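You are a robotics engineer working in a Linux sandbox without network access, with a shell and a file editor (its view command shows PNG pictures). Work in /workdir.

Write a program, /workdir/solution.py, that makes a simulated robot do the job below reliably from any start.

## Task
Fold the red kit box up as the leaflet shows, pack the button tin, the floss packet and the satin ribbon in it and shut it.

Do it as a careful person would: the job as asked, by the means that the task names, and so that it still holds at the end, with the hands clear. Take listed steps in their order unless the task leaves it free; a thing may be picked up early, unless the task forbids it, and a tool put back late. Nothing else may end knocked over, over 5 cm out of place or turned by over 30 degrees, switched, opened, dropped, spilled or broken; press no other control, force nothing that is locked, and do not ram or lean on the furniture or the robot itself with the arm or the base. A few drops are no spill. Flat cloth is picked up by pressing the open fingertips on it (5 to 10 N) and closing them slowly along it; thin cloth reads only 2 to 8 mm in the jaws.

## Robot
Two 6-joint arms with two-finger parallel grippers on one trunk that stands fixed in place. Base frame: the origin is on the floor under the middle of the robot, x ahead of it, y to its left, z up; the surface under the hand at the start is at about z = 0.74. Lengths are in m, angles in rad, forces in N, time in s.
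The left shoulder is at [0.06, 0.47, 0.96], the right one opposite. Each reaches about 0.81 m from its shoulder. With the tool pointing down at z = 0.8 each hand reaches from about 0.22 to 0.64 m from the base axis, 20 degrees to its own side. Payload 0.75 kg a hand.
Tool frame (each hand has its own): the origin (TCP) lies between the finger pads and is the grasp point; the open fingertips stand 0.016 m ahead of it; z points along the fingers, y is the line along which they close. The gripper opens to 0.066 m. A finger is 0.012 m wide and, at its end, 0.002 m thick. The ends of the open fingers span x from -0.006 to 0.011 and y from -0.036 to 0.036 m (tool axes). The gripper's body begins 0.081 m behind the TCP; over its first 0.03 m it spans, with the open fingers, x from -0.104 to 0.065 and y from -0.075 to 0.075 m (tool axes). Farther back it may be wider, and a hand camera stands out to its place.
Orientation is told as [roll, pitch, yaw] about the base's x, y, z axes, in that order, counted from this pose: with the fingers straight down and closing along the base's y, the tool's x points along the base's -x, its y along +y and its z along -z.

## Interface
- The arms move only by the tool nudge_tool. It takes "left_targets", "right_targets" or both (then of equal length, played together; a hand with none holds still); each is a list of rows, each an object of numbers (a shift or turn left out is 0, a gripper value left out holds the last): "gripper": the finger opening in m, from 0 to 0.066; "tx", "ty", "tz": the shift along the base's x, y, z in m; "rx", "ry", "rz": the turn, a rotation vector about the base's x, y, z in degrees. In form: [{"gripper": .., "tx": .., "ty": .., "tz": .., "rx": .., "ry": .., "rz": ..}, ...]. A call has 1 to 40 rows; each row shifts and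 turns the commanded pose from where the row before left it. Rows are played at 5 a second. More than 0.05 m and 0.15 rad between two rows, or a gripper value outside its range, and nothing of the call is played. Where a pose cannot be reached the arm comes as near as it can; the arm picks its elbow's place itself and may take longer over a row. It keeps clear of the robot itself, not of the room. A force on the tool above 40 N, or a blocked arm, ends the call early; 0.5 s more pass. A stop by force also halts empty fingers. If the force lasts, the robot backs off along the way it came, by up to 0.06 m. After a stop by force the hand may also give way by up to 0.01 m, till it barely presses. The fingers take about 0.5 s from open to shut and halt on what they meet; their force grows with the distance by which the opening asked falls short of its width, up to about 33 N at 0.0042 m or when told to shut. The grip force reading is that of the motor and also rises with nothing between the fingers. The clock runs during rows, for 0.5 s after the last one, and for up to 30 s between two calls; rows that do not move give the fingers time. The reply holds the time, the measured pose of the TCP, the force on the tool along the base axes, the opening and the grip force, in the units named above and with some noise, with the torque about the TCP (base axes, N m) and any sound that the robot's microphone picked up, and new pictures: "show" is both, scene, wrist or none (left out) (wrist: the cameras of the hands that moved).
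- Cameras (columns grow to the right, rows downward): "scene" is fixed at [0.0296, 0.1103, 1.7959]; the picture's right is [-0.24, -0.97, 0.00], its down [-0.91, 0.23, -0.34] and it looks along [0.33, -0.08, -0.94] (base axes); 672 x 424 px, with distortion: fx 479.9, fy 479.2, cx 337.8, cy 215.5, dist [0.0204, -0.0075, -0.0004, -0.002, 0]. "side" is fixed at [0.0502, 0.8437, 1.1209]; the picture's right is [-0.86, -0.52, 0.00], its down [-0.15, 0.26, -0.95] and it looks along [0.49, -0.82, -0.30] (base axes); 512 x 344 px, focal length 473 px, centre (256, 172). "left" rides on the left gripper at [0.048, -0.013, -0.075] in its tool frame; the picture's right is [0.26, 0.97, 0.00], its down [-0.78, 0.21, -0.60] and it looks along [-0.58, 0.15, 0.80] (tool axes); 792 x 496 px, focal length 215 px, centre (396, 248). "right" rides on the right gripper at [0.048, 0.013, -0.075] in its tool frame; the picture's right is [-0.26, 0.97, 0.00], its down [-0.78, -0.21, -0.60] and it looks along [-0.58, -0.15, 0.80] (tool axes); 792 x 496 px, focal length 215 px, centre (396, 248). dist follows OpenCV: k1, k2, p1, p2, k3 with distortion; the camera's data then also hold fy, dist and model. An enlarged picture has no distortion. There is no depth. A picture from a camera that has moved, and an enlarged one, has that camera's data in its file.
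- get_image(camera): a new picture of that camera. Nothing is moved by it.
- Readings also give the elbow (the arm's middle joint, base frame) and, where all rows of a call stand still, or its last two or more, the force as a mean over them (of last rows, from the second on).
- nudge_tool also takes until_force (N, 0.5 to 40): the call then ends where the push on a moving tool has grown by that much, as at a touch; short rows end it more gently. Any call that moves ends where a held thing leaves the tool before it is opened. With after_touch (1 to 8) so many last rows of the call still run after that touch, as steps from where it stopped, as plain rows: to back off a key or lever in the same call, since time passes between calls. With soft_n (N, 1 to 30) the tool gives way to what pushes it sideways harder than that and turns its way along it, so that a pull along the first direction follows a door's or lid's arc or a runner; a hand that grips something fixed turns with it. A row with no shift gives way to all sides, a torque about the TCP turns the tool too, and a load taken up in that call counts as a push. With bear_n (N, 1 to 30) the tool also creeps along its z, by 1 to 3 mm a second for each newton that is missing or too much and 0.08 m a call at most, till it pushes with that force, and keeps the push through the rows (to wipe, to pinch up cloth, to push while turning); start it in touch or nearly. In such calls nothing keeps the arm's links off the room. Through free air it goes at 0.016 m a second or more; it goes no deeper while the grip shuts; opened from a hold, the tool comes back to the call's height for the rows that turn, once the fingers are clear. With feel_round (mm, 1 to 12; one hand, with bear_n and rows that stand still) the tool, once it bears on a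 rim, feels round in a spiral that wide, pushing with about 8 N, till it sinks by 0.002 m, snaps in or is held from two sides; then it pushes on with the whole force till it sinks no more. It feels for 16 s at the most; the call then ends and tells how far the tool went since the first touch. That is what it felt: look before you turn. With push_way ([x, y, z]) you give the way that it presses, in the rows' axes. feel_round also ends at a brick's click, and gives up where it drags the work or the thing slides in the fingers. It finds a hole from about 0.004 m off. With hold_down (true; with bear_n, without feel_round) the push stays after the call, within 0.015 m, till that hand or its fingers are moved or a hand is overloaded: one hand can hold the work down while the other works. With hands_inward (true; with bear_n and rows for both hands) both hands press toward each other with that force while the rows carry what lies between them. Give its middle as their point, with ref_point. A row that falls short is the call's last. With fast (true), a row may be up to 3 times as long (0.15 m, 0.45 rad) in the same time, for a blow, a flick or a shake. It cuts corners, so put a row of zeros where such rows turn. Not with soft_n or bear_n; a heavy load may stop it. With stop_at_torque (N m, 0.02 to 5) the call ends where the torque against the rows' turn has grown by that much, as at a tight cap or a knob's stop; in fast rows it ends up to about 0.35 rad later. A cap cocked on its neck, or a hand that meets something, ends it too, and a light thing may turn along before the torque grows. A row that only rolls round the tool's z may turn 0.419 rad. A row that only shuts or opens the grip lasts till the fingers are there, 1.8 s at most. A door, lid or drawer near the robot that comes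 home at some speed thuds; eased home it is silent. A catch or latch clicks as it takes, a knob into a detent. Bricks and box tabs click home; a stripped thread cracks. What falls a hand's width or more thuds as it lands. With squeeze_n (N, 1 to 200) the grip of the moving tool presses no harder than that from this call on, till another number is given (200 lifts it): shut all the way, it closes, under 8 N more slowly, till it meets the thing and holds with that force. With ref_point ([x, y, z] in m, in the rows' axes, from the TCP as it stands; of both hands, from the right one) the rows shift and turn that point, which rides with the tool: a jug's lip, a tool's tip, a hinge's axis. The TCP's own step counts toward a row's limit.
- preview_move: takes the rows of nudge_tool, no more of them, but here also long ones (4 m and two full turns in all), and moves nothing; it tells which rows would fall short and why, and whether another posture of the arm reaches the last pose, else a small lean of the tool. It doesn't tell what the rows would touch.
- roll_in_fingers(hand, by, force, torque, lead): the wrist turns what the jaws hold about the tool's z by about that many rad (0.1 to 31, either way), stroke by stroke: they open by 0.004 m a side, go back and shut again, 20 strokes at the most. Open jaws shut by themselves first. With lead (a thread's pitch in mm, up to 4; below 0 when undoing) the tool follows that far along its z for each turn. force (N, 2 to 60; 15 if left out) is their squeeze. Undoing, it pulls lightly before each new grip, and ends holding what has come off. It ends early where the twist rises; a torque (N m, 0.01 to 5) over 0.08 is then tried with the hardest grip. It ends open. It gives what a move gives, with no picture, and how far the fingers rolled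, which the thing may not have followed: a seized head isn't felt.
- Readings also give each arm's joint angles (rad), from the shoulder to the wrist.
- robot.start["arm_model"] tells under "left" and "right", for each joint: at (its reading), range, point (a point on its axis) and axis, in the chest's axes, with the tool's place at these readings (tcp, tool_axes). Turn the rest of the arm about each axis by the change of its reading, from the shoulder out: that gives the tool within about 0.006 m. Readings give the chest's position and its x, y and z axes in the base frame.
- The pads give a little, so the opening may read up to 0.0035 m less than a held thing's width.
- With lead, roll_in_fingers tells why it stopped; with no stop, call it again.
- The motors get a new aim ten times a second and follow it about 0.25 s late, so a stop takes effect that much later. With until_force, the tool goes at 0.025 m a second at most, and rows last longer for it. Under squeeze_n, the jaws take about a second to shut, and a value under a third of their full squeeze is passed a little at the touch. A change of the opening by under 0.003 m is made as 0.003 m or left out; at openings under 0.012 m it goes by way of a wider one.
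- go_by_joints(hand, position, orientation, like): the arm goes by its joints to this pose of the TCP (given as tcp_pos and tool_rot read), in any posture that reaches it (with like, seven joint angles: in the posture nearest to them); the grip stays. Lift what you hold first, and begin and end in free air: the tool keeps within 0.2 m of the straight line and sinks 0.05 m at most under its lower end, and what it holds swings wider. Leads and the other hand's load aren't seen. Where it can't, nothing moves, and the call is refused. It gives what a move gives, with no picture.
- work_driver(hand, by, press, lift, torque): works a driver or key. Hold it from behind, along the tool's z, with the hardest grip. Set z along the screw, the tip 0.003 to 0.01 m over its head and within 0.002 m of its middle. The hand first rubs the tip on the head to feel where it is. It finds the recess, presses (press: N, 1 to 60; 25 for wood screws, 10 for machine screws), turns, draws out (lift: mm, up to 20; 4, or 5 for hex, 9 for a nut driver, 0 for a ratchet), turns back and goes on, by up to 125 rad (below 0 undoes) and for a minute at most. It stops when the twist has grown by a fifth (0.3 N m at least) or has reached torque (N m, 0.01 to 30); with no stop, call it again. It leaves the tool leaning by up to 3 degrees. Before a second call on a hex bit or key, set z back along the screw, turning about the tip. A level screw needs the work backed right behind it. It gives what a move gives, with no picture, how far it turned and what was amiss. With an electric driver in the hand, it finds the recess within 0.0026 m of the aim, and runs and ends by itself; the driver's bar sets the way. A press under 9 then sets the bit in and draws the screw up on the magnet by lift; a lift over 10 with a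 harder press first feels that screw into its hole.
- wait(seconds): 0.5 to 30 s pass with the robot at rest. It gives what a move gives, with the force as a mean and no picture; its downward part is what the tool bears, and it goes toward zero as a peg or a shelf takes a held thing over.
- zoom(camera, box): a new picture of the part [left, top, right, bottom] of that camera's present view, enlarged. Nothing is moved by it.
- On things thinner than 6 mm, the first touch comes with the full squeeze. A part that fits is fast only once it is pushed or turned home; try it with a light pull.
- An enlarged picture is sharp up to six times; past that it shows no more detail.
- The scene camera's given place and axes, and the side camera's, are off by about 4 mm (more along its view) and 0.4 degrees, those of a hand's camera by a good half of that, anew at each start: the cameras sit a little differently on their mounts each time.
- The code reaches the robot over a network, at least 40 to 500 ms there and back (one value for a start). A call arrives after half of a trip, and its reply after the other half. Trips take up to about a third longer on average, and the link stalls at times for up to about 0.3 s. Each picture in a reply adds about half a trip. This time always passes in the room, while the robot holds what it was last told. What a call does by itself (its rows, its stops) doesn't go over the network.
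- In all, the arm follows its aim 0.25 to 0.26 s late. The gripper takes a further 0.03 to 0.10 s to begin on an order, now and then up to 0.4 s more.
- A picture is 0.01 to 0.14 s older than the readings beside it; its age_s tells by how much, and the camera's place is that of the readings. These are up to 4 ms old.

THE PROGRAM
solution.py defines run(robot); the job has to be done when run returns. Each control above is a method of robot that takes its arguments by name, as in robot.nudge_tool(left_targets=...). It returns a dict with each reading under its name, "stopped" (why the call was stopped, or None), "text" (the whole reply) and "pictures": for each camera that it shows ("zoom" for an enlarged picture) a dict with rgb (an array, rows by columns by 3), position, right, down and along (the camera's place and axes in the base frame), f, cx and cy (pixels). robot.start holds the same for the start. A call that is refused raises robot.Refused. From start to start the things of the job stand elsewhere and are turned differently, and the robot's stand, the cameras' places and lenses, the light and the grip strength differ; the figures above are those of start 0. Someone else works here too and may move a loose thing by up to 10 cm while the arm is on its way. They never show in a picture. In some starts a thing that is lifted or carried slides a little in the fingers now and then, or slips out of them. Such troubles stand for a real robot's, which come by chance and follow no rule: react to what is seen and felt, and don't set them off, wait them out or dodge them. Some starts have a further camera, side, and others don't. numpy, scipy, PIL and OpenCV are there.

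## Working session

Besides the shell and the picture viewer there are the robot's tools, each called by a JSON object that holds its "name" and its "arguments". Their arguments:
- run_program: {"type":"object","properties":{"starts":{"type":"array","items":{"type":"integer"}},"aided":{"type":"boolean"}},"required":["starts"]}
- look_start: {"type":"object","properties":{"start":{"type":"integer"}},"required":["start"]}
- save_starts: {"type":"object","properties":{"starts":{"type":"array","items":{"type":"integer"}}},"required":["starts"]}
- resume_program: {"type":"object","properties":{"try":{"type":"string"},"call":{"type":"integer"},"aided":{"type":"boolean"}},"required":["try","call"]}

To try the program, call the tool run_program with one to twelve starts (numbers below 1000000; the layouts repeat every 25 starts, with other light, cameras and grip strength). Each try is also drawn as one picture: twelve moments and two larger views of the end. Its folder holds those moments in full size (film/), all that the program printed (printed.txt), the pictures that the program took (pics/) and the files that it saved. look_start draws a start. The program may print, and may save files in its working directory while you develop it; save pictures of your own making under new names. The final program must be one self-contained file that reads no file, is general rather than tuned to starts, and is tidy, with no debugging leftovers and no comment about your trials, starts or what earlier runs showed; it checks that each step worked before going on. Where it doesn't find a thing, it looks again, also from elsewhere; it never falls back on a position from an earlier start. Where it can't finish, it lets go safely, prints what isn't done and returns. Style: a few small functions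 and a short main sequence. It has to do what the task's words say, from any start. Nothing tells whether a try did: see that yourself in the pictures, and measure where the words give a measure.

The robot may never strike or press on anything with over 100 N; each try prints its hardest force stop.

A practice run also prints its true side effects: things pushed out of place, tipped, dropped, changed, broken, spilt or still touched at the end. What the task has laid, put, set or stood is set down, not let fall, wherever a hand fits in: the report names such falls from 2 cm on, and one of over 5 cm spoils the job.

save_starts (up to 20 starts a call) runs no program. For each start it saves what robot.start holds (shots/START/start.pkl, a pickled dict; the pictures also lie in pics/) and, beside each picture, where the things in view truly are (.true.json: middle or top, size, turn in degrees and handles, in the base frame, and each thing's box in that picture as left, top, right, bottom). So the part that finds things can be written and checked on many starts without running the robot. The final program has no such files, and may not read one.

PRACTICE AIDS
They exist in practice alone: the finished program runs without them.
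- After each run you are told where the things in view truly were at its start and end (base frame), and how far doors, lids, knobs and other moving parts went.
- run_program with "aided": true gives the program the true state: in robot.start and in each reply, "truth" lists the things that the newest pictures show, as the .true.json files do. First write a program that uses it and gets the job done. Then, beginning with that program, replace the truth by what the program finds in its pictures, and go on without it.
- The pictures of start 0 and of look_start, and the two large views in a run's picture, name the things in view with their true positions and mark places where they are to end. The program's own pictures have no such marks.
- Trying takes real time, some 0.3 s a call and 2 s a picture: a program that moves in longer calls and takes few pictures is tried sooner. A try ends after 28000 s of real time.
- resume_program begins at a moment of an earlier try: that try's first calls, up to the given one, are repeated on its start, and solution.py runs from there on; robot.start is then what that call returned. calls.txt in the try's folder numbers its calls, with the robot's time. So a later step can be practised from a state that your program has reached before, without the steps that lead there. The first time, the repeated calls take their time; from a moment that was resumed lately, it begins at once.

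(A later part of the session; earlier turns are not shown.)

```bash
cd /workdir && cat src/e_job.py src/f_fold.py
```

```text
# ------------------------------------------------- looking and calibrating

class Job:
    """The robot's two arms and what is known of the box and the items."""

    def __init__(self, robot):
        self.robot = robot
        self.arms = [Arm(robot, "left"), Arm(robot, "right")]
        self.box, self.items = None, {}
        self.calibrated, self.scene_error = False, np.eye(4)

    @property
    def side(self):
        """+1 if the box's front wall faces the left arm, -1 if it faces the right one."""
        return round(np.linalg.det(self.box.frame))

    @property
    def front(self):
        return self.arms[self.side < 0]

    @property
    def rear(self):
        return self.arms[self.side > 0]

    def fly(self, arm, T, opening=None):
        """Take a hand to T, over all that stands up from the box."""
        arm.fly(T, opening, max(30, self.box.top) + 45)

    def picture(self, camera):
        return View(self.robot.get_image(camera=camera)["pictures"][camera])

    def scene(self):
        view = self.picture("scene")
        view.camera = inv(self.scene_error) @ view.camera
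        return view

    def view(self, arm):
        view = self.picture(arm.name)
        view.camera = true_camera(arm, arm.joints, view.camera, arm.zero, arm.mount)
        return view


def true_camera(arm, joints, told, zero, mount):
    return arm.forward(joints + zero) @ mount @ inv(arm.forward(joints)) @ told


def let_up(arm):
    if arm.load.any():
        arm.send(arm.bear(0 * Z) + arm.move(raised(arm.goal, 20)))


def park(arm):
    let_up(arm)
    arm.fly(pose((270, 470 * arm.side, TABLE + 240), tool_axes(Z - 0.2 * X, X)), OPEN, height=220)


def search(job, what, find):
    """Look for something with the scene camera, and then with each hand from several lookouts."""
    for arm in job.arms:
        park(arm)
    found = find(job.scene())
    for arm in job.arms:
        for y, facing in [(400, 1), (200, 1), (340, -1), (450, -1)]:
            if found is None:
                behind = facing * arm.side * Y
                arm.fly(pose((440, y * arm.side, TABLE + 230), tool_axes(Z + 0.5 * behind, behind)), height=230)
                found = find(job.view(arm))
                park(arm)
    if found is None:
        raise Trouble(f"can't find {what}")
    return found


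def adjust(job, shots):
    """Find the joints' zeros, the cameras' mounts and the blank's place that explain all shots."""
    box, arm_sigma = job.box, [0.01, 0.006, 0.006, 0.035, 0.035, 0.035, 2.5, 2.5, 2.5, 0.3, 0.3, 0.3]
    sigma, play_in_joints = np.r_[arm_sigma, arm_sigma, 30, 30, 5], np.diag(np.repeat([0.3, 0.1], 3) ** 2)

    def misfit(x):
        errors = []
        for arm, joints, told, from_box, covariance in shots:
            own = x[:12] if arm.side > 0 else x[12:24]
            held = true_camera(arm, joints, told, own[:6], twist(own[6:])) @ PIVOT
            error = inv(shifted(box, x[24:]).frame @ from_box @ PIVOT) @ held
            errors += [*inv(np.linalg.cholesky(covariance + play_in_joints))
                       @ np.r_[error[:3, 3], rotation_between(pose(), error)]]
        return np.r_[errors, x / sigma]

    fit = least_squares(misfit, 0 * sigma, x_scale=sigma)
    for arm, own in zip(job.arms, fit.x[:24].reshape(2, 12)):
        arm.zero, arm.mount = own[:6], twist(own[6:])
    job.box = shifted(box, fit.x[24:])
    return abs(fit.fun[:-len(sigma)]).max()


def shoot_blank(job, arm):
    """See the flat blank from several sides; yields the readings with the camera's pose as the blank shows it."""
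    flip, middle = np.array([1, arm.side, 1]), job.box.spot("back", 0, 0)[1] * Y
    for place, back, bulge in [((410, 150), (-0.2, 0.1, 1), X), ((400, 80), (-0.45, 0.3, 1), -Y),
                               ((400, 140), (0.2, -0.1, 1), -X - Y), ((420, 110), (-0.3, -0.25, 1), X - Y),
                               ((420, 70), (0.1, 0.5, 1), X + Y)]:
        poses = [pose((*place, TABLE + 120) * flip + share * middle, tool_axes(back * flip, bulge * flip))
                 for share in (0.8, 0.6, 0.4, 0.2, 0)]
        arm.fly(next(filter(arm.reaches, poses), poses[-1]), OPEN)
        view = job.picture(arm.name)
        told = view.camera
        view.camera = true_camera(arm, arm.joints, told, arm.zero, arm.mount)
        covariance = fit_camera(view, job.box)
        if agreement(view, job.box) > 0.7:
            yield arm, arm.joints, told, inv(job.box.frame) @ view.camera, covariance
    park(arm)


def calibrate(job):
    """Find the blank, and learn from it where the hands and the cameras truly are."""
    for arm in job.arms:
        arm.zero, arm.mount = np.zeros(6), np.eye(4)
    blanks = [Box(lying_at(430, 0, 0, side)) for side in (1, -1)]
    job.box = search(job, "the blank", lambda view: find_box(view, blanks))
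    shots, misfit = [], 0
    for arm in job.arms:
        for shot in shoot_blank(job, arm):
            shots.append(shot)
            misfit = adjust(job, shots)
        if sum(shot[0] is arm for shot in shots) < 3 or misfit > 8:
            raise Trouble("the views of the blank don't agree")
    job.scene_error = refine(job.scene(), job.box, 10, ()).frame @ inv(job.box.frame)
    job.calibrated = True


def look(job, arm, *creases, doubt=3):
    """Measure the box's place and these creases with a hand's camera."""
    view = job.view(arm)
    box = refine(view, scan(view, job.box, creases), doubt, creases)
    if agreement(view, box) < 0.45:
        raise Trouble("the box isn't where it should be")
    job.box = box


def end_of(job, arm):
    """Mirrors box coordinates so that y points to this arm's end of the box."""
    return np.array([1, 1 if arm is job.front else -1, 1])


def stand_by(job, arm, out):
    """Hold a hand over its end of the box, with its camera on the box."""
    end, height = end_of(job, arm), max(110, job.box.top + 50)
    let_up(arm)
    job.fly(arm, pose(carry(job.box.frame, (0, out, height) * end), job.box.axes((-5, 28) * end[:2], Y * end)), OPEN)


def survey(job, arm, *creases, doubt=3):
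    on_lid = any("lid" == PANELS[name][0] or name == "back" for name in creases)
    stand_by(job, arm, 360 if on_lid and arm is job.rear else 170)
    look(job, arm, *creases, doubt=doubt)


# ----------------------------------------------------------------- folding

def slide(job, target):
    """Slide the box to a place, with a fingertip of each hand on it."""
    angles, plans = job.box.angles, {}
    on_front = 0 if angles["front"] > 20 else 40 if angles["near side"] > 20 else 105
    spots = np.array([[0, on_front, CARD / 2], [0, -200, CARD / 2]])
    tracks = np.stack([carry(blend(job.box.frame, target, share), spots * (1 + share / 100))
                       for share in np.linspace(0, 1, 6)], axis=1)
    seconds = norm(tracks[:, -1] - tracks[:, 0], axis=1).max() / 60
    for arm, track in sorted(zip((job.front, job.rear), tracks), key=lambda hand: -norm(hand[0].load)):
        way = unit(track[-1] - track[0])
        track = track + np.outer(np.linspace(0, 8, 6), way)
        for lean in (0.35, 0.6, 0.85):
            R = tool_axes(Z + lean * (arm.side * Y - 0.3 * X), X + arm.side * Y)
            start, *poses = (pose(place - fingertip(R, SHUT, toward=[-Z]), R) for place in track)
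            if arm.reaches(start, raised(start, 90), poses[-1], raised(poses[-1], 70)):
                break
        let_up(arm)
        job.fly(arm, raised(start, 15), SHUT)
        plans[arm] = (arm.move(start, seconds=0.4) + arm.bear(-8 * Z) + arm.bear(4 * way - 8 * Z)
                      + arm.move(*poses, speed=200, seconds=seconds))
    play(plans)
    play({arm: arm.bear(0 * Z) + arm.move(raised(arm.goal, 70), speed=100) for arm in plans})
    job.box.frame = target
    stand_by(job, job.rear, 360)
    survey(job, job.front, doubt=10)


def press(job, arm, spot, R, load):
    """Set the shut fingers on a spot of the box and keep pushing."""
    T = pose(carry(job.box.frame, spot) - fingertip(R, SHUT, toward=[-Z]), R)
    let_up(arm)
    job.fly(arm, raised(T, 15), SHUT)
    arm.send(arm.move(T) + arm.bear(load))


def hold(job, arm, y, brace=np.zeros(3), lean=28):
    """Hold the box down on the table, braced against a push."""
    end = end_of(job, arm)
    press(job, arm, (0, y, CARD / 2), job.box.axes((0, lean) * end[:2], Y * end), brace - 25 * Z)


def spread_for(name):
    """The opening that keeps the idle finger off the card, and the gripper off its neighbours."""
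    return OPEN if PANELS[name][1][0] else 40


def lift_edge(job, arm, name, along, length, R):
    """Push a fingertip against a flat panel's edge and swing it up."""
    flat, out = Box(job.box.frame), PANELS[name][1]
    outward = flat.way(out)
    tip = fingertip(R, spread_for(name), outward, [-Z, -outward])

    def at(radius, angle=0, above=0):
        return pose(flat.folded({name: angle}).spot(name, along, radius, above - CARD / 2) - tip, R)

    job.fly(arm, at(length + 22, above=12), spread_for(name))
    arm.send(arm.move(at(length + 6)) + arm.bear(-6 * (Z + outward)) + arm.move(at(length - 2), speed=15)
             + arm.bear(-6 * Z - 12 * outward) + 2 * [STILL])
    arm.send(arm.bear(-10 * outward) + 2 * [STILL])
    rows = []
    for angle in (2, 6, 12, 18, 24, 30, 36, 42):
        arm.load = -10 * flat.folded({name: angle / 2}).way(out, name)
        rows += arm.step(arm.solve(at(length - 2, angle)))
    arm.send(rows + [STILL] + arm.bear(0 * Z) + arm.move(at(length + 10, 40), at(length + 22, 12)))
    job.box.angles[name] = 15


def set_ajar(job, arm, name, *edge):
    for attempt in range(8):
        if job.box.slope(name) > 6:
            return
        lift_edge(job, arm, name, *edge)
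        look(job, arm, name)
    raise Trouble(f"the {name} doesn't come up")


def touching(box, name, along, out, R, opening, finger=None, depth=0):
    """The pose in which a fingertip touches a panel's outer face."""
    tip = fingertip(R, opening, finger, [box.way(Z, name)], depth)
    return pose(box.spot(name, along, out, -CARD / 2) - tip, R)


def crease(job, arm, name, least, push):
    """Fold a panel over and hold it there, till it springs back to no less than `least` degrees."""
    top, seconds = (least + 7) / 0.57, 8
    survey(job, arm, name)
    for attempt in range(5):
        if job.box.angles[name] >= least:
            return
        if attempt and job.box.angles[name] > 45:
            top, seconds = min(172, top + least + 4 - job.box.angles[name]), seconds + 5
        way_back = push(top)
        job.robot.wait(seconds=seconds)
        arm.go(*way_back)
        job.box.angles[name] = least + 4
        survey(job, arm, name)
    raise Trouble(f"the {name} doesn't stay folded")


def fold_flap(job, arm, name, least, along, length, R):
    """Get a finger under a flap that lies on the table, and fold it over."""
    outward = job.box.way(PANELS[name][1])

    def at(angle, out=length - 10):
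        return touching(job.box.folded({name: angle}), name, along, out, R, spread_for(name), outward)

    def push(top):
        set_ajar(job, arm, name, along, length, R)
        first = max(job.box.angles[name] - 30, 3)
        job.fly(arm, at(first, length + 12), spread_for(name))
        arm.go(*map(at, np.linspace(first, top, 16)))
        return map(at, np.linspace(top, least - 25, 10))

    crease(job, arm, name, least, push)


def fold_side(job, end):
    out = ENDS[end] * X
    hold(job, job.rear, -38, job.box.way(5 * out))
    fold_flap(job, job.front, end + " side", 83, 12, 52, job.box.axes((12 * out[0], 22), Y))


def fold_front_ear(job, end):
    """Take an ear between the slightly open fingers and turn it in."""
    arm, name, sign = job.front, end + " front ear", ENDS[end]

    def at(box, opening):
        R = tool_axes(Z, -sign * box.way(Y, name))
        return touching(box, name, sign * 101, 46, R, opening, -box.way(Z, name))

    def sweep(start, stop):
        return [at(job.box.folded({name: a, end + " side": 88}), 8) for a in np.linspace(start, stop, 14)]

    def push(top):
        job.fly(arm, pose(job.box.way(-10 * Z, name)) @ at(job.box, 26), 26)
        rows = arm.move(*sweep(job.box.angles[name], top))
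        arm.send([dict(rows[0], gripper=0.008), *rows[1:]])
        return sweep(top, 70)

    crease(job, arm, name, 70, push)


def fold_front_ears(job):
    hold(job, job.rear, -110)
    for end in ENDS:
        fold_front_ear(job, end)


def crease_inner_wall(job):
    """Bend the inner wall back over the front wall while the other hand holds that down."""
    arm, R = job.front, job.box.axes((0, 38), X)

    def at(angle, out=32):
        return touching(job.box.folded({"inner": angle}), "inner", 20, out, R, SHUT)

    def push(top):
        set_ajar(job, arm, "inner", 0, 50, job.box.axes((0, 15), X))
        first = max(job.box.angles["inner"] - 30, 3)
        job.fly(arm, at(first, 62), SHUT)
        arm.go(*map(at, np.linspace(first, min(top, 148), 16), np.linspace(42, 32, 16)))
        return map(at, np.linspace(min(top, 148), 50, 10))

    hold(job, job.rear, 91, job.box.way(5 * Y), lean=33)
    crease(job, arm, "inner", 72, push)


def on_front_wall(box, angle, out=42, along=0):
    return touching(box.folded({"front": angle}), "front", along, out, box.axes((0, 35), X), OPEN, box.way(Y))


def raise_front_wall(job, angle):
    first = max(job.box.angles["front"] - 30, 3)
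    job.fly(job.front, on_front_wall(job.box, first, 80), OPEN)
    job.front.go(*(on_front_wall(job.box, a) for a in np.linspace(first, angle, 12)))


def stand_side(job, end):
    """Push a side upright, so that its ear is low enough for the inner wall to pass over it."""
    name, R = end + " side", job.box.axes((0, 20), Y)
    outside, inside = (touching(job.box.folded({name: a}), name, 10, 42, R, OPEN, job.box.way(PANELS[name][1]))
                       for a in (62, 97))
    job.fly(job.front, outside, OPEN)
    job.front.send(job.front.move(inside) + 2 * [STILL] + job.front.move(outside))


def spanning(box, one, other):
    """Pose and opening that put the two fingertips on two spots."""
    R = tool_axes(Z - unit(other - one)[2] * unit(other - one), box.way(X))
    return pose((one + other) / 2 - fingertip(R, SHUT), R), min(OPEN, norm(other - one))


def follow(arm, stations, **options):
    """Go through poses and openings, one in each row."""
    rows = arm.move(stations[0][0], speed=100)
    rows = [dict(row, gripper=stations[0][1] / 1000) for row in rows]
    for T, opening in stations:
        rows += [dict(row, gripper=opening / 1000) for row in arm.step(arm.solve(T))]
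    arm.send(rows, **options)


def straddling(box, roll):
    """One fingertip on the upright front wall and the other on the inner wall."""
    box = box.folded({"front": 85, "inner": roll, "rim": max(box.angles["rim"], roll - 125)})
    inner = box.spot("inner", 45, np.interp(roll, (110, 150), (42, 35)), -CARD / 2)
    return spanning(box, inner, box.spot("front", 45, min(42, inner[2] - TABLE), -CARD / 2))


def on_hem(box, y, lean):
    R = box.axes((0, lean), X)
    return pose(carry(box.frame, (45, y, 13)) - fingertip(R, SHUT), R)


def roll_over(job):
    """Roll the inner wall over the ears and pinch it against the front wall. False if it jams."""
    arm = job.front
    raise_front_wall(job, 80)
    arm.go(on_front_wall(job.box, 85, along=45))
    follow(arm, [straddling(job.box, a) for a in np.linspace(job.box.angles["inner"] - 12, 172, 24)], squeeze_n=15)
    for attempt in range(3):
        start, rocked, end = (on_hem(job.box, *place) for place in ((75, -4), (79, 12), (82, 0)))
        arm.send([{"gripper": 0.024}] + arm.move(start), squeeze_n=200)
        arm.send([{"gripper": 0.0}] + 2 * [STILL] + arm.move(rocked, seconds=1) + arm.move(end, seconds=1))
        if arm.opening < 10:
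            return True
    return False


def seat_tabs(job):
    """Press on the rim with the other hand, and ease the pinch so that the tabs drop into their slots."""
    pincher, arm, R = job.front, job.rear, job.box.axes((-26, -4), Y)
    T = pose(carry(job.box.frame, (-55, 82, 56)) - fingertip(R, SHUT, toward=[-Z]), R)
    aside = pose(job.box.way((0, -220, 30))) @ T
    let_up(arm)
    arm.go(pose(job.box.way((0, -60, 50))) @ arm.goal, speed=100)
    job.fly(arm, aside)
    arm.send(arm.move(raised(T, 20), speed=100) + arm.move(T))
    for force in (30, 18, 32):
        arm.send(arm.bear(-force * Z))
        pincher.grip(12)
        pincher.grip(SHUT)
    pincher.grip(30)
    let_up(arm)
    arm.go(aside, speed=100)
    job.box.angles.update(front=90, rim=90, inner=180)


def front_is_locked(job):
    """An unlocked front wall springs back, and the inner wall with it."""
    survey(job, job.front, "front", "inner")
    locked = job.box.angles["front"] > 72 and job.box.angles["inner"] > 145
    if locked:
        job.box.angles.update(front=90, rim=90, inner=180)
    return locked


def crease_front_wall(job):
    hold(job, job.rear, -60, job.box.way(5 * Y))
    set_ajar(job, job.front, "front", 0, 58, job.box.axes((0, 15), X))
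    raise_front_wall(job, 86)
    job.robot.wait(seconds=4)
    job.front.go(*(on_front_wall(job.box, a) for a in np.linspace(86, 25, 8)))
    job.box.angles["front"] = 48


def lock_front_wall(job):
    """Swing the front wall up, roll it over the ears and lock its tabs in the base."""
    for attempt in range(6):
        if front_is_locked(job):
            return
        if job.box.angles["front"] < 30:
            crease_front_wall(job)
            continue
        hold(job, job.rear, -60, job.box.way(5 * Y))
        for end in ENDS:
            stand_side(job, end)
        if roll_over(job):
            seat_tabs(job)
        else:
            job.front.grip(OPEN)
    raise Trouble("the front wall doesn't lock")


def hold_by_rim(job):
    press(job, job.front, (0, 81, 53), job.box.axes((0, 30), Y), -12 * Z)


def fold_back_ear(job, end):
    """Sweep an ear round with one finger. It has to stay in past the back wall's crease, or it blocks that wall."""
    arm, name, R = job.rear, end + " back ear", job.box.axes((0, -8), -Y)

    def at(angle):
        return touching(job.box.folded({name: angle}), name, ENDS[end] * 111, 42, R, OPEN,
                        job.box.way(-ENDS[end] * X), depth=18)

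    def push(top):
        first = job.box.angles[name] - 20
        job.fly(arm, at(first), OPEN)
        arm.go(*map(at, np.linspace(first, top, 20)))
        return map(at, np.linspace(top, 70, 10))

    crease(job, arm, name, 88, push)


def fold_back_ears(job):
    hold_by_rim(job)
    for end in ENDS:
        fold_back_ear(job, end)


def fold_wing(job, end):
    out = ENDS[end] * X
    press(job, job.front, (-35 * out[0], -195, CARD / 2), job.box.axes((0, 22), Y), job.box.way(5 * out) - 25 * Z)
    fold_flap(job, job.rear, end + " wing", 86, -255, 44.7, job.box.axes((12 * out[0], -18 - 6 * out[0]), -Y))


def fold_lid_flap(job):
    press(job, job.front, (0, -160, CARD / 2), job.box.axes((0, 26), Y), job.box.way(-5 * Y) - 25 * Z)
    fold_flap(job, job.rear, "flap", 75, 0, 44.8, job.box.axes((0, -16), X))


def lift_lid(job, top):
    """Take the lid by its flap and swing it up, pulled taut so that only the back wall's crease gives."""
    arm, flat = job.rear, job.box.folded({"back": 0, "lid": 0})

    def at(angle):
        box = flat.folded({"back": angle, "flap": min(80, 132 - angle)})
        R = tool_axes(box.way(-Y, "flap"), box.way(X))
        return pose(box.spot("flap", 0, 22) - fingertip(R, SHUT), R)

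    def swing(start, stop):
        rows = []
        for angle in np.linspace(start, stop, 18):
            arm.load = flat.folded({"back": angle}).way(-4 * Y, "lid")
            rows += arm.step(arm.solve(at(angle)))
        return rows

    job.fly(arm, at(job.box.angles["back"]), 40)
    arm.grip(SHUT, 15)
    arm.send(swing(job.box.angles["back"], top))
    job.robot.wait(seconds=2)
    arm.send(swing(top, 18) + arm.bear(0 * Z))
    arm.grip(40)
    arm.go(pose(-60 * arm.goal[:3, 2]) @ arm.goal)
    job.box.angles["back"] = 18


def under_lid(box, back):
    """The pose in which the shut fingers bear the lid from behind."""
    lean, out = np.interp(back, (13, 26), (56, 78)), np.interp(back, (20, 40, 90), (154, 130, 50))
    return touching(box.folded({"back": back, "lid": 0}), "lid", 0, out, box.axes((0, -lean), X), SHUT, depth=8)


def raise_back_wall(job):
    arm, first = job.rear, np.clip(0.72 * job.box.angles["back"], 12, 24)
    job.fly(arm, pose(job.box.way(-35 * Y)) @ under_lid(job.box, first), SHUT)
    arm.go(*(under_lid(job.box, a) for a in np.linspace(first, 90, 20)))


def fold_back_wall(job):
    """Lift the lid till a finger fits under it, and then crease the back wall upright."""
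    hold(job, job.front, 15, lean=20)
    for attempt in range(5):
        survey(job, job.rear, "back")
        if job.box.angles["back"] > 27:
            return let_up(job.front)
        if job.box.angles["back"] < 15:
            lift_lid(job, 60)
            continue
        raise_back_wall(job)
        job.robot.wait(seconds=8)
        job.rear.go(*(under_lid(job.box, a) for a in np.linspace(90, 22, 16)))
        job.rear.go(pose(job.box.way(-50 * Y)) @ job.rear.goal)
        job.box.angles["back"] = 34
    raise Trouble("the back wall doesn't come up")
```

```bash
cd /workdir && cat src/g_pack.py src/h_shut.py src/y_main.py; cat dev/all.py dev/mk.py; ls dev /tmp/w
```

```text
# --------------------------------------------------------------- the items

PLACES_IN_BOX = {"button tin": (28, 30), "floss packet": (-30, 20), "satin ribbon": (16, -41)}
WORK_AREAS = [(595, -320, 165), (535, -395, 275)]  # far limit, limit on the lid's side, limit on the front's
GRASP_HEIGHT = 4


def half_spans(name, yaw):
    """How far an item that is turned by yaw reaches along x and along y."""
    return norm(about_z(np.radians(yaw))[:2, :2] * ITEMS[name], axis=1) / 2


def in_work_area(job, places, spans):
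    x, y = places[..., 0], job.side * places[..., 1]
    return np.any([(x < far + spans[0]) & (low - spans[1] < y) & (y < high + spans[1])
                   for far, low, high in WORK_AREAS], axis=0)


def in_box(job, name):
    place = job.items[name]
    middle = carry(inv(job.box.frame), level(place[:2], 0))[:2]
    return np.all(abs(middle) + half_spans(name, place[2] - job.box.yaw) < 86)


def room_around(job, name, places):
    """The distance from these places to the nearest other item."""
    return np.min([norm(places - place[:2], axis=-1) for other, place in job.items.items() if other != name], axis=0)


def locate(job, name):
    job.items[name] = search(job, "the " + name, lambda view: find_item(view, name))


def sight(job, view, name):
    """Note where the view shows an item. False if it doesn't."""
    place = find_item(view, name)
    if place is not None:
        job.items[name] = place
    return place is not None


def upright_over(arm, place, yaws):
    """The easiest pose with the fingers straight down around an item at this place, or None."""
    poses = [pose(level(place[:2], GRASP_HEIGHT + 16), tool_axes(Z, about_z(np.radians(yaw))[:, 0])) for yaw in yaws]
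    poses = [T for T in poses if arm.reaches(T, pose([5, -5 * arm.side, 0]) @ T, raised(T, 75))
             and carry(T, -115 * X)[0] < 625]
    return min(poses, key=lambda T: norm(rotation_between(arm.goal, T)), default=None)


def grasp_pose(job, arm, name):
    place, (length, width) = job.items[name], ITEMS[name]
    return upright_over(arm, place, range(0, 360, 30) if length == width else (place[2], place[2] + 180))


def leaning_onto(arm, place):
    """The pose with a fingertip on top of an item that is too far off for a grasp."""
    home = unit((arm.shoulder - level(place[:2], 0)) * [1, 1, 0])
    for lean in (0.4, 0.7, 1.0, 1.3):
        R = tool_axes(Z + lean * home, -home)
        T = pose(level(place[:2], ITEM_HEIGHT) - fingertip(R, SHUT, toward=[-Z]), R)
        if arm.reaches(pose(-10 * home) @ T, raised(T, 75)):
            break
    return T


def approach(job, arm, name):
    T = grasp_pose(job, arm, name)
    return leaning_onto(arm, job.items[name]) if T is None else T


def close_in(job, arm, name):
    """Come down over an item, and follow it if it has been moved. False if it is lost from sight."""
    job.fly(arm, raised(approach(job, arm, name), 70), OPEN)
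    for attempt in range(4):
        if not sight(job, job.view(arm), name):
            return False
        T = raised(approach(job, arm, name), 28)
        if norm(T[:3, 3] - arm.goal[:3, 3]) < 5 and norm(rotation_between(arm.goal, T)) < 6:
            return True
        arm.fly(T, height=85)
    return False


def pull_in(job, arm, name):
    """Slide an item toward the shoulder under a fingertip."""
    place, T = job.items[name][:2], approach(job, arm, name)
    home = unit((arm.shoulder - T[:3, 3]) * [1, 1, 0])
    ways = [70 * about_z(angle) @ home for angle in (0, 0.4, -0.4, 0.8, -0.8)]
    way = max(ways, key=lambda way: min(105, room_around(job, name, place + way[:2])))
    arm.grip(SHUT)
    arm.send(arm.move(T, speed=30) + arm.bear(-5 * Z) + arm.move(pose(way) @ T))
    let_up(arm)
    job.items[name][:2] += way[:2]


def grasp(job, arm, name):
    """Take the item that the hand is right over. False if the fingers don't find it."""
    arm.go(pose((arm.goal - arm.tool)[:3, 3]) @ approach(job, arm, name), speed=30)
    if abs(arm.grip(SHUT, squeeze=8) - ITEMS[name][1]) < 7:
        arm.taken_at = arm.goal
    else:
        arm.grip(OPEN)
    return arm.taken_at is not None


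def release(arm):
    arm.grip(min(OPEN, arm.opening + 12))
    arm.taken_at = None
    arm.go(arm.above(arm.goal, 90), speed=80)


def carry_to(arm, place, rim, height):
    """Carry the held item at this height to just over the rim around a place."""
    T = upright_over(arm, place, (place[2], place[2] + 180))
    if T is None:
        raise Trouble(f"the {arm.name} hand can't set anything down at {np.round(place[:2])}")
    arm.fly(raised(T, rim + 14), height=height)


def set_down(job, arm, name, place, floor):
    """See how the item sits in the fingers, set it down at the place, and see where it lies."""
    drop = arm.tool[2, 3] - (TABLE + GRASP_HEIGHT + 16)
    held = find_item(job.view(arm), name, ITEM_HEIGHT + drop)
    over = pose([*(place[:2] - (arm.tool[:2, 3] if held is None else held[:2])), 0]) @ arm.goal
    arm.go(raised(over, -5), raised(over, floor - drop), speed=40)
    release(arm)
    arm.grip(OPEN)
    if not sight(job, job.view(arm), name):
        locate(job, name)


def relocate(job, name, done, put):
    """Pick an item up and put it elsewhere, till it is seen to lie where it should."""
    for attempt in range(8):
        if done():
            return
        arm, other = job.arms if job.items[name][1] > 0 else job.arms[::-1]
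        park(other)
        if not close_in(job, arm, name):
            locate(job, name)
        elif grasp_pose(job, arm, name) is None:
            pull_in(job, arm, name)
        elif not done() and grasp(job, arm, name):
            put(arm)
    raise Trouble(f"the {name} can't be moved")


def parking_place(job, view, name):
    """A bare spot on the item's side of the table that the folding doesn't need, or None."""
    place = job.items[name]
    side = np.sign(place[1])
    bare = bare_table(view) | (norm(MAP - place[:2], axis=-1) < 0.5 * ITEMS[name][0] + 8)
    free = (cv2.erode(np.uint8(bare), np.ones((48, 26))) > 0) & ~in_work_area(job, MAP, (55, 36))
    free &= (room_around(job, name, MAP) > 105) & (abs(MAP[..., 0] - 435) < 135) & (side * MAP[..., 1] > 0)
    return min(MAP[free], key=lambda spot: norm(spot - (450, 400 * side)), default=None)


def move_aside(job, name):
    def out_of_the_way():
        return not in_work_area(job, job.items[name], half_spans(name, job.items[name][2]))

    def put(arm):
        carry_to(arm, spot, 0, max(62, job.box.top + 40))
        set_down(job, arm, name, spot, 0)
        park(arm)

    if not out_of_the_way():
        spot = np.r_[search(job, "room for the " + name, lambda view: parking_place(job, view, name)), 0]
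        relocate(job, name, out_of_the_way, put)


def clear_table(job):
    """Move the items out of the part of the table that the folding needs."""
    view = job.scene()
    for name in ITEMS:
        if not sight(job, view, name) and name not in job.items:
            locate(job, name)
    for name in sorted(ITEMS, key=lambda name: job.items[name][0]):
        move_aside(job, name)


def pack(job, name):
    def spot():
        x, y = PLACES_IN_BOX[name]
        return np.r_[carry(job.box.frame, (x, job.side * y, 0))[:2], job.box.yaw + 90]

    def put(arm):
        carry_to(arm, spot(), 53, 90 if arm is job.front else job.box.top + 42)
        look(job, arm)
        set_down(job, arm, name, spot(), CARD)

    relocate(job, name, lambda: in_box(job, name), put)


# ---------------------------------------------------------------- shutting

def across_hinge(box, lid):
    """Pose and opening with one fingertip on the upright back wall and the other on the lid."""
    box = box.folded({"back": 90, "lid": lid})
    return spanning(box, box.spot("lid", 0, 50, -CARD / 2), box.spot("back", 0, 38, -CARD / 2))


def lower_lid(job, start, stop):
    follow(job.rear, [across_hinge(job.box, a) for a in np.arange(start, stop + 1, 2)])


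def tuck_flap(job):
    """Bend the flap in, and keep it so till its edge is down behind the front wall."""
    arm, box, R = job.front, job.box, job.box.axes((0, 52), Y)

    def at(y, z):
        return pose(carry(box.frame, (0, y, z)) - fingertip(R, SHUT), R)

    arm.go(pose(box.way(25 * Y)) @ arm.goal, at(112, 102), at(84, 98), at(70, 92), at(61, 84))
    tips, lids = np.linspace((61, 84), (68, 64), 14), np.linspace(68, 85, 14)
    play({arm: sum((arm.step(arm.solve(at(*tip))) for tip in tips), []),
          job.rear: sum((job.rear.step(job.rear.solve(across_hinge(box, a)[0])) for a in lids), [])})
    arm.go(at(120, 95))


def bring_lid_over(job):
    """One hand brings the lid over, while the other keeps the box from sliding away and tucks the flap in."""
    backstop = touching(job.box, "front", 0, 40, job.box.axes((0, 45), Y), SHUT)
    job.fly(job.front, pose(job.box.way(15 * Y)) @ backstop, SHUT)
    job.front.go(backstop)
    job.box.angles.update(back=50, lid=40)  # where the lid springs to, should it not stay shut
    raise_back_wall(job)
    lower_lid(job, 14, 68)
    tuck_flap(job)
    lower_lid(job, 85, 93)
    job.rear.go(*(pose(job.box.way(step)) @ job.rear.goal for step in ((0, -15, 15), (0, -100, 90))))
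    job.robot.wait(seconds=5)


def lid_angle(job):
    """How far the lid has come down over the tray; 0 while the tin or the floss still shows."""
    stand_by(job, job.front, 170)
    view = job.view(job.front)
    if any(find_item(view, name) is not None for name in ("button tin", "floss packet")):
        return 0
    return refine(view, scan(view, job.box.folded({"back": 90}), ["lid"]), 3, ["lid"]).angles["lid"]


def shut(job):
    park(job.rear)
    survey(job, job.front)
    for attempt in range(5):
        angle = lid_angle(job)
        if angle > 87:
            return
        if angle > 80:
            press(job, job.front, (0, 62, 52), job.box.axes((0, 20), Y), -10 * Z)
        else:
            bring_lid_over(job)
    raise Trouble("the lid doesn't stay shut")


# ----------------------------------------------------------- the whole job

# Each step, with the place of the base (x, and y toward the front wall) at which the hands can do it.
STEPS = [
    ("find the blank", None, calibrate),
    ("fold the near side", (447, 0), partial(fold_side, end="near")),
    ("fold the far side", (375, 45), partial(fold_side, end="far")),
    ("turn the front ears in", (375, 45), fold_front_ears),
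    ("crease the inner wall", (391, -25), crease_inner_wall),
    ("lock the front wall", (391, -25), lock_front_wall),
    ("turn the back ears in", (391, -25), fold_back_ears),
    ("fold the far wing", (390, 130), partial(fold_wing, end="far")),
    ("fold the near wing", (430, 170), partial(fold_wing, end="near")),
    ("fold the lid's flap", (430, 170), fold_lid_flap),
    ("fold the back wall", (392, 0), fold_back_wall),
    *(("pack the " + name, None, partial(pack, name=name)) for name in ITEMS),
    ("shut the box", None, shut),
]


def bring(job, x, y):
    """See to it that the items are out of the way and the box lies at this place."""
    target, ends = lying_at(x, y * job.side, 0, job.side), [(0, 80, 0), (0, -220, 0)]
    for attempt in range(4):
        clear_table(job)
        if norm(carry(target, ends) - carry(job.box.frame, ends), axis=1).max() < 14:
            return
        slide(job, target)
    raise Trouble("the box doesn't slide")


def let_go(job):
    """Put back what a hand carries, and take both hands away."""
    for arm in sorted(job.arms, key=lambda arm: norm(arm.load)):
        if arm.taken_at is not None and arm.opening > 20:
            job.fly(arm, arm.taken_at)
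            release(arm)
        arm.taken_at = None
        let_up(arm)
        arm.grip(min(OPEN, arm.opening + 12))
        back = pose(-25 * arm.goal[:3, 2]) @ arm.goal
        if arm.reaches(back):
            arm.go(back)
        park(arm)
        arm.take_up_slack(1)


def start_afresh(job):
    let_go(job)
    if job.calibrated:
        try:
            survey(job, job.front, doubt=8)
        except Trouble:
            job.box = search(job, "the box", lambda view: find_box(view, [job.box]))
            survey(job, job.front, doubt=12)


def persist(job, place, step):
    """Do a step; where it goes wrong, let go, look afresh and try again. False if it never works."""
    for attempt in range(5):
        try:
            if attempt:
                start_afresh(job)
            if place:
                bring(job, *place)
            step(job)
            return True
        except (Trouble, job.robot.Refused) as trouble:
            print("Trouble:", trouble)
    return False


def run(robot):
    job = Job(robot)
    for number, (_, place, step) in enumerate(STEPS):
        if not persist(job, place, step):
            print("Not done:", ", ".join(title for title, _, _ in STEPS[number:]))
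            break
    else:
        print("The box is folded, packed and shut.")
    with suppress(Trouble, robot.Refused):
        let_go(job)
def script(job): steps(job)
"""mk.py script.py [snapname try...]: build solution.py for a dev run"""
import sys,glob,pickle,base64
s=''.join(open(f).read() for f in sorted(glob.glob('/workdir/src/[a-y]_*.py')))+open('/workdir/dev/harness.py').read()
res=[]
for t in sys.argv[3:]:
    d=glob.glob(f'/workdir/runs/{t}*')[0]; snaps,_,calls=pickle.load(open(d+'/dev.pkl','rb')); n,blob=snaps[sys.argv[2]]
    q=[r['left_joint angles']+r['right_joint angles'] for k,_,_,r in calls if k<=n and 'left_joint angles' in r][-1]
    res.append((q,n,base64.b64encode(blob).decode())); print('resume',d.split('/')[-1],'call',n)
s+=f'RESUME = {res!r}\nFROM = {(sys.argv+[None])[2]!r}\n'+open(sys.argv[1]).read()
compile(s,'solution.py','exec'); open('/workdir/solution.py','w').write(s)
/tmp/w:
base.py
c1.txt
c2.txt
c8.py
cal1.py
cal2.py
cal3.py
cal4.py
cal5.py
cal6.py
cal7.py
cal8.py
ed.py
flt.py
it.py
it2.py
it3.py
l1.py
l2.py
l3.py
l4.py
pnp.pkl
r1.py
reach.py
s1.py
s2.py
s3.py
s4.py
s5.py
src_048
src_049pre
st.py
stiff.py
stiff2.py
t1.py
t2.py
top.py

dev:
all.py
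check.py
common.py
e1.py
e2.py
e3.py
e4.py
e5.py
e6.py
harness.py
kin.py
lib0.py
lib1.py
looks.py
mk.py
mont.py
off.py
p.sh
post.py
q.sh
replay.py
s1.py
s10.py
s11.py
s12.py
s2.py
s3.py
s4.py
s5.py
s6.py
s7.py
s8.py
s9.py
show.sh
vis0.py
```

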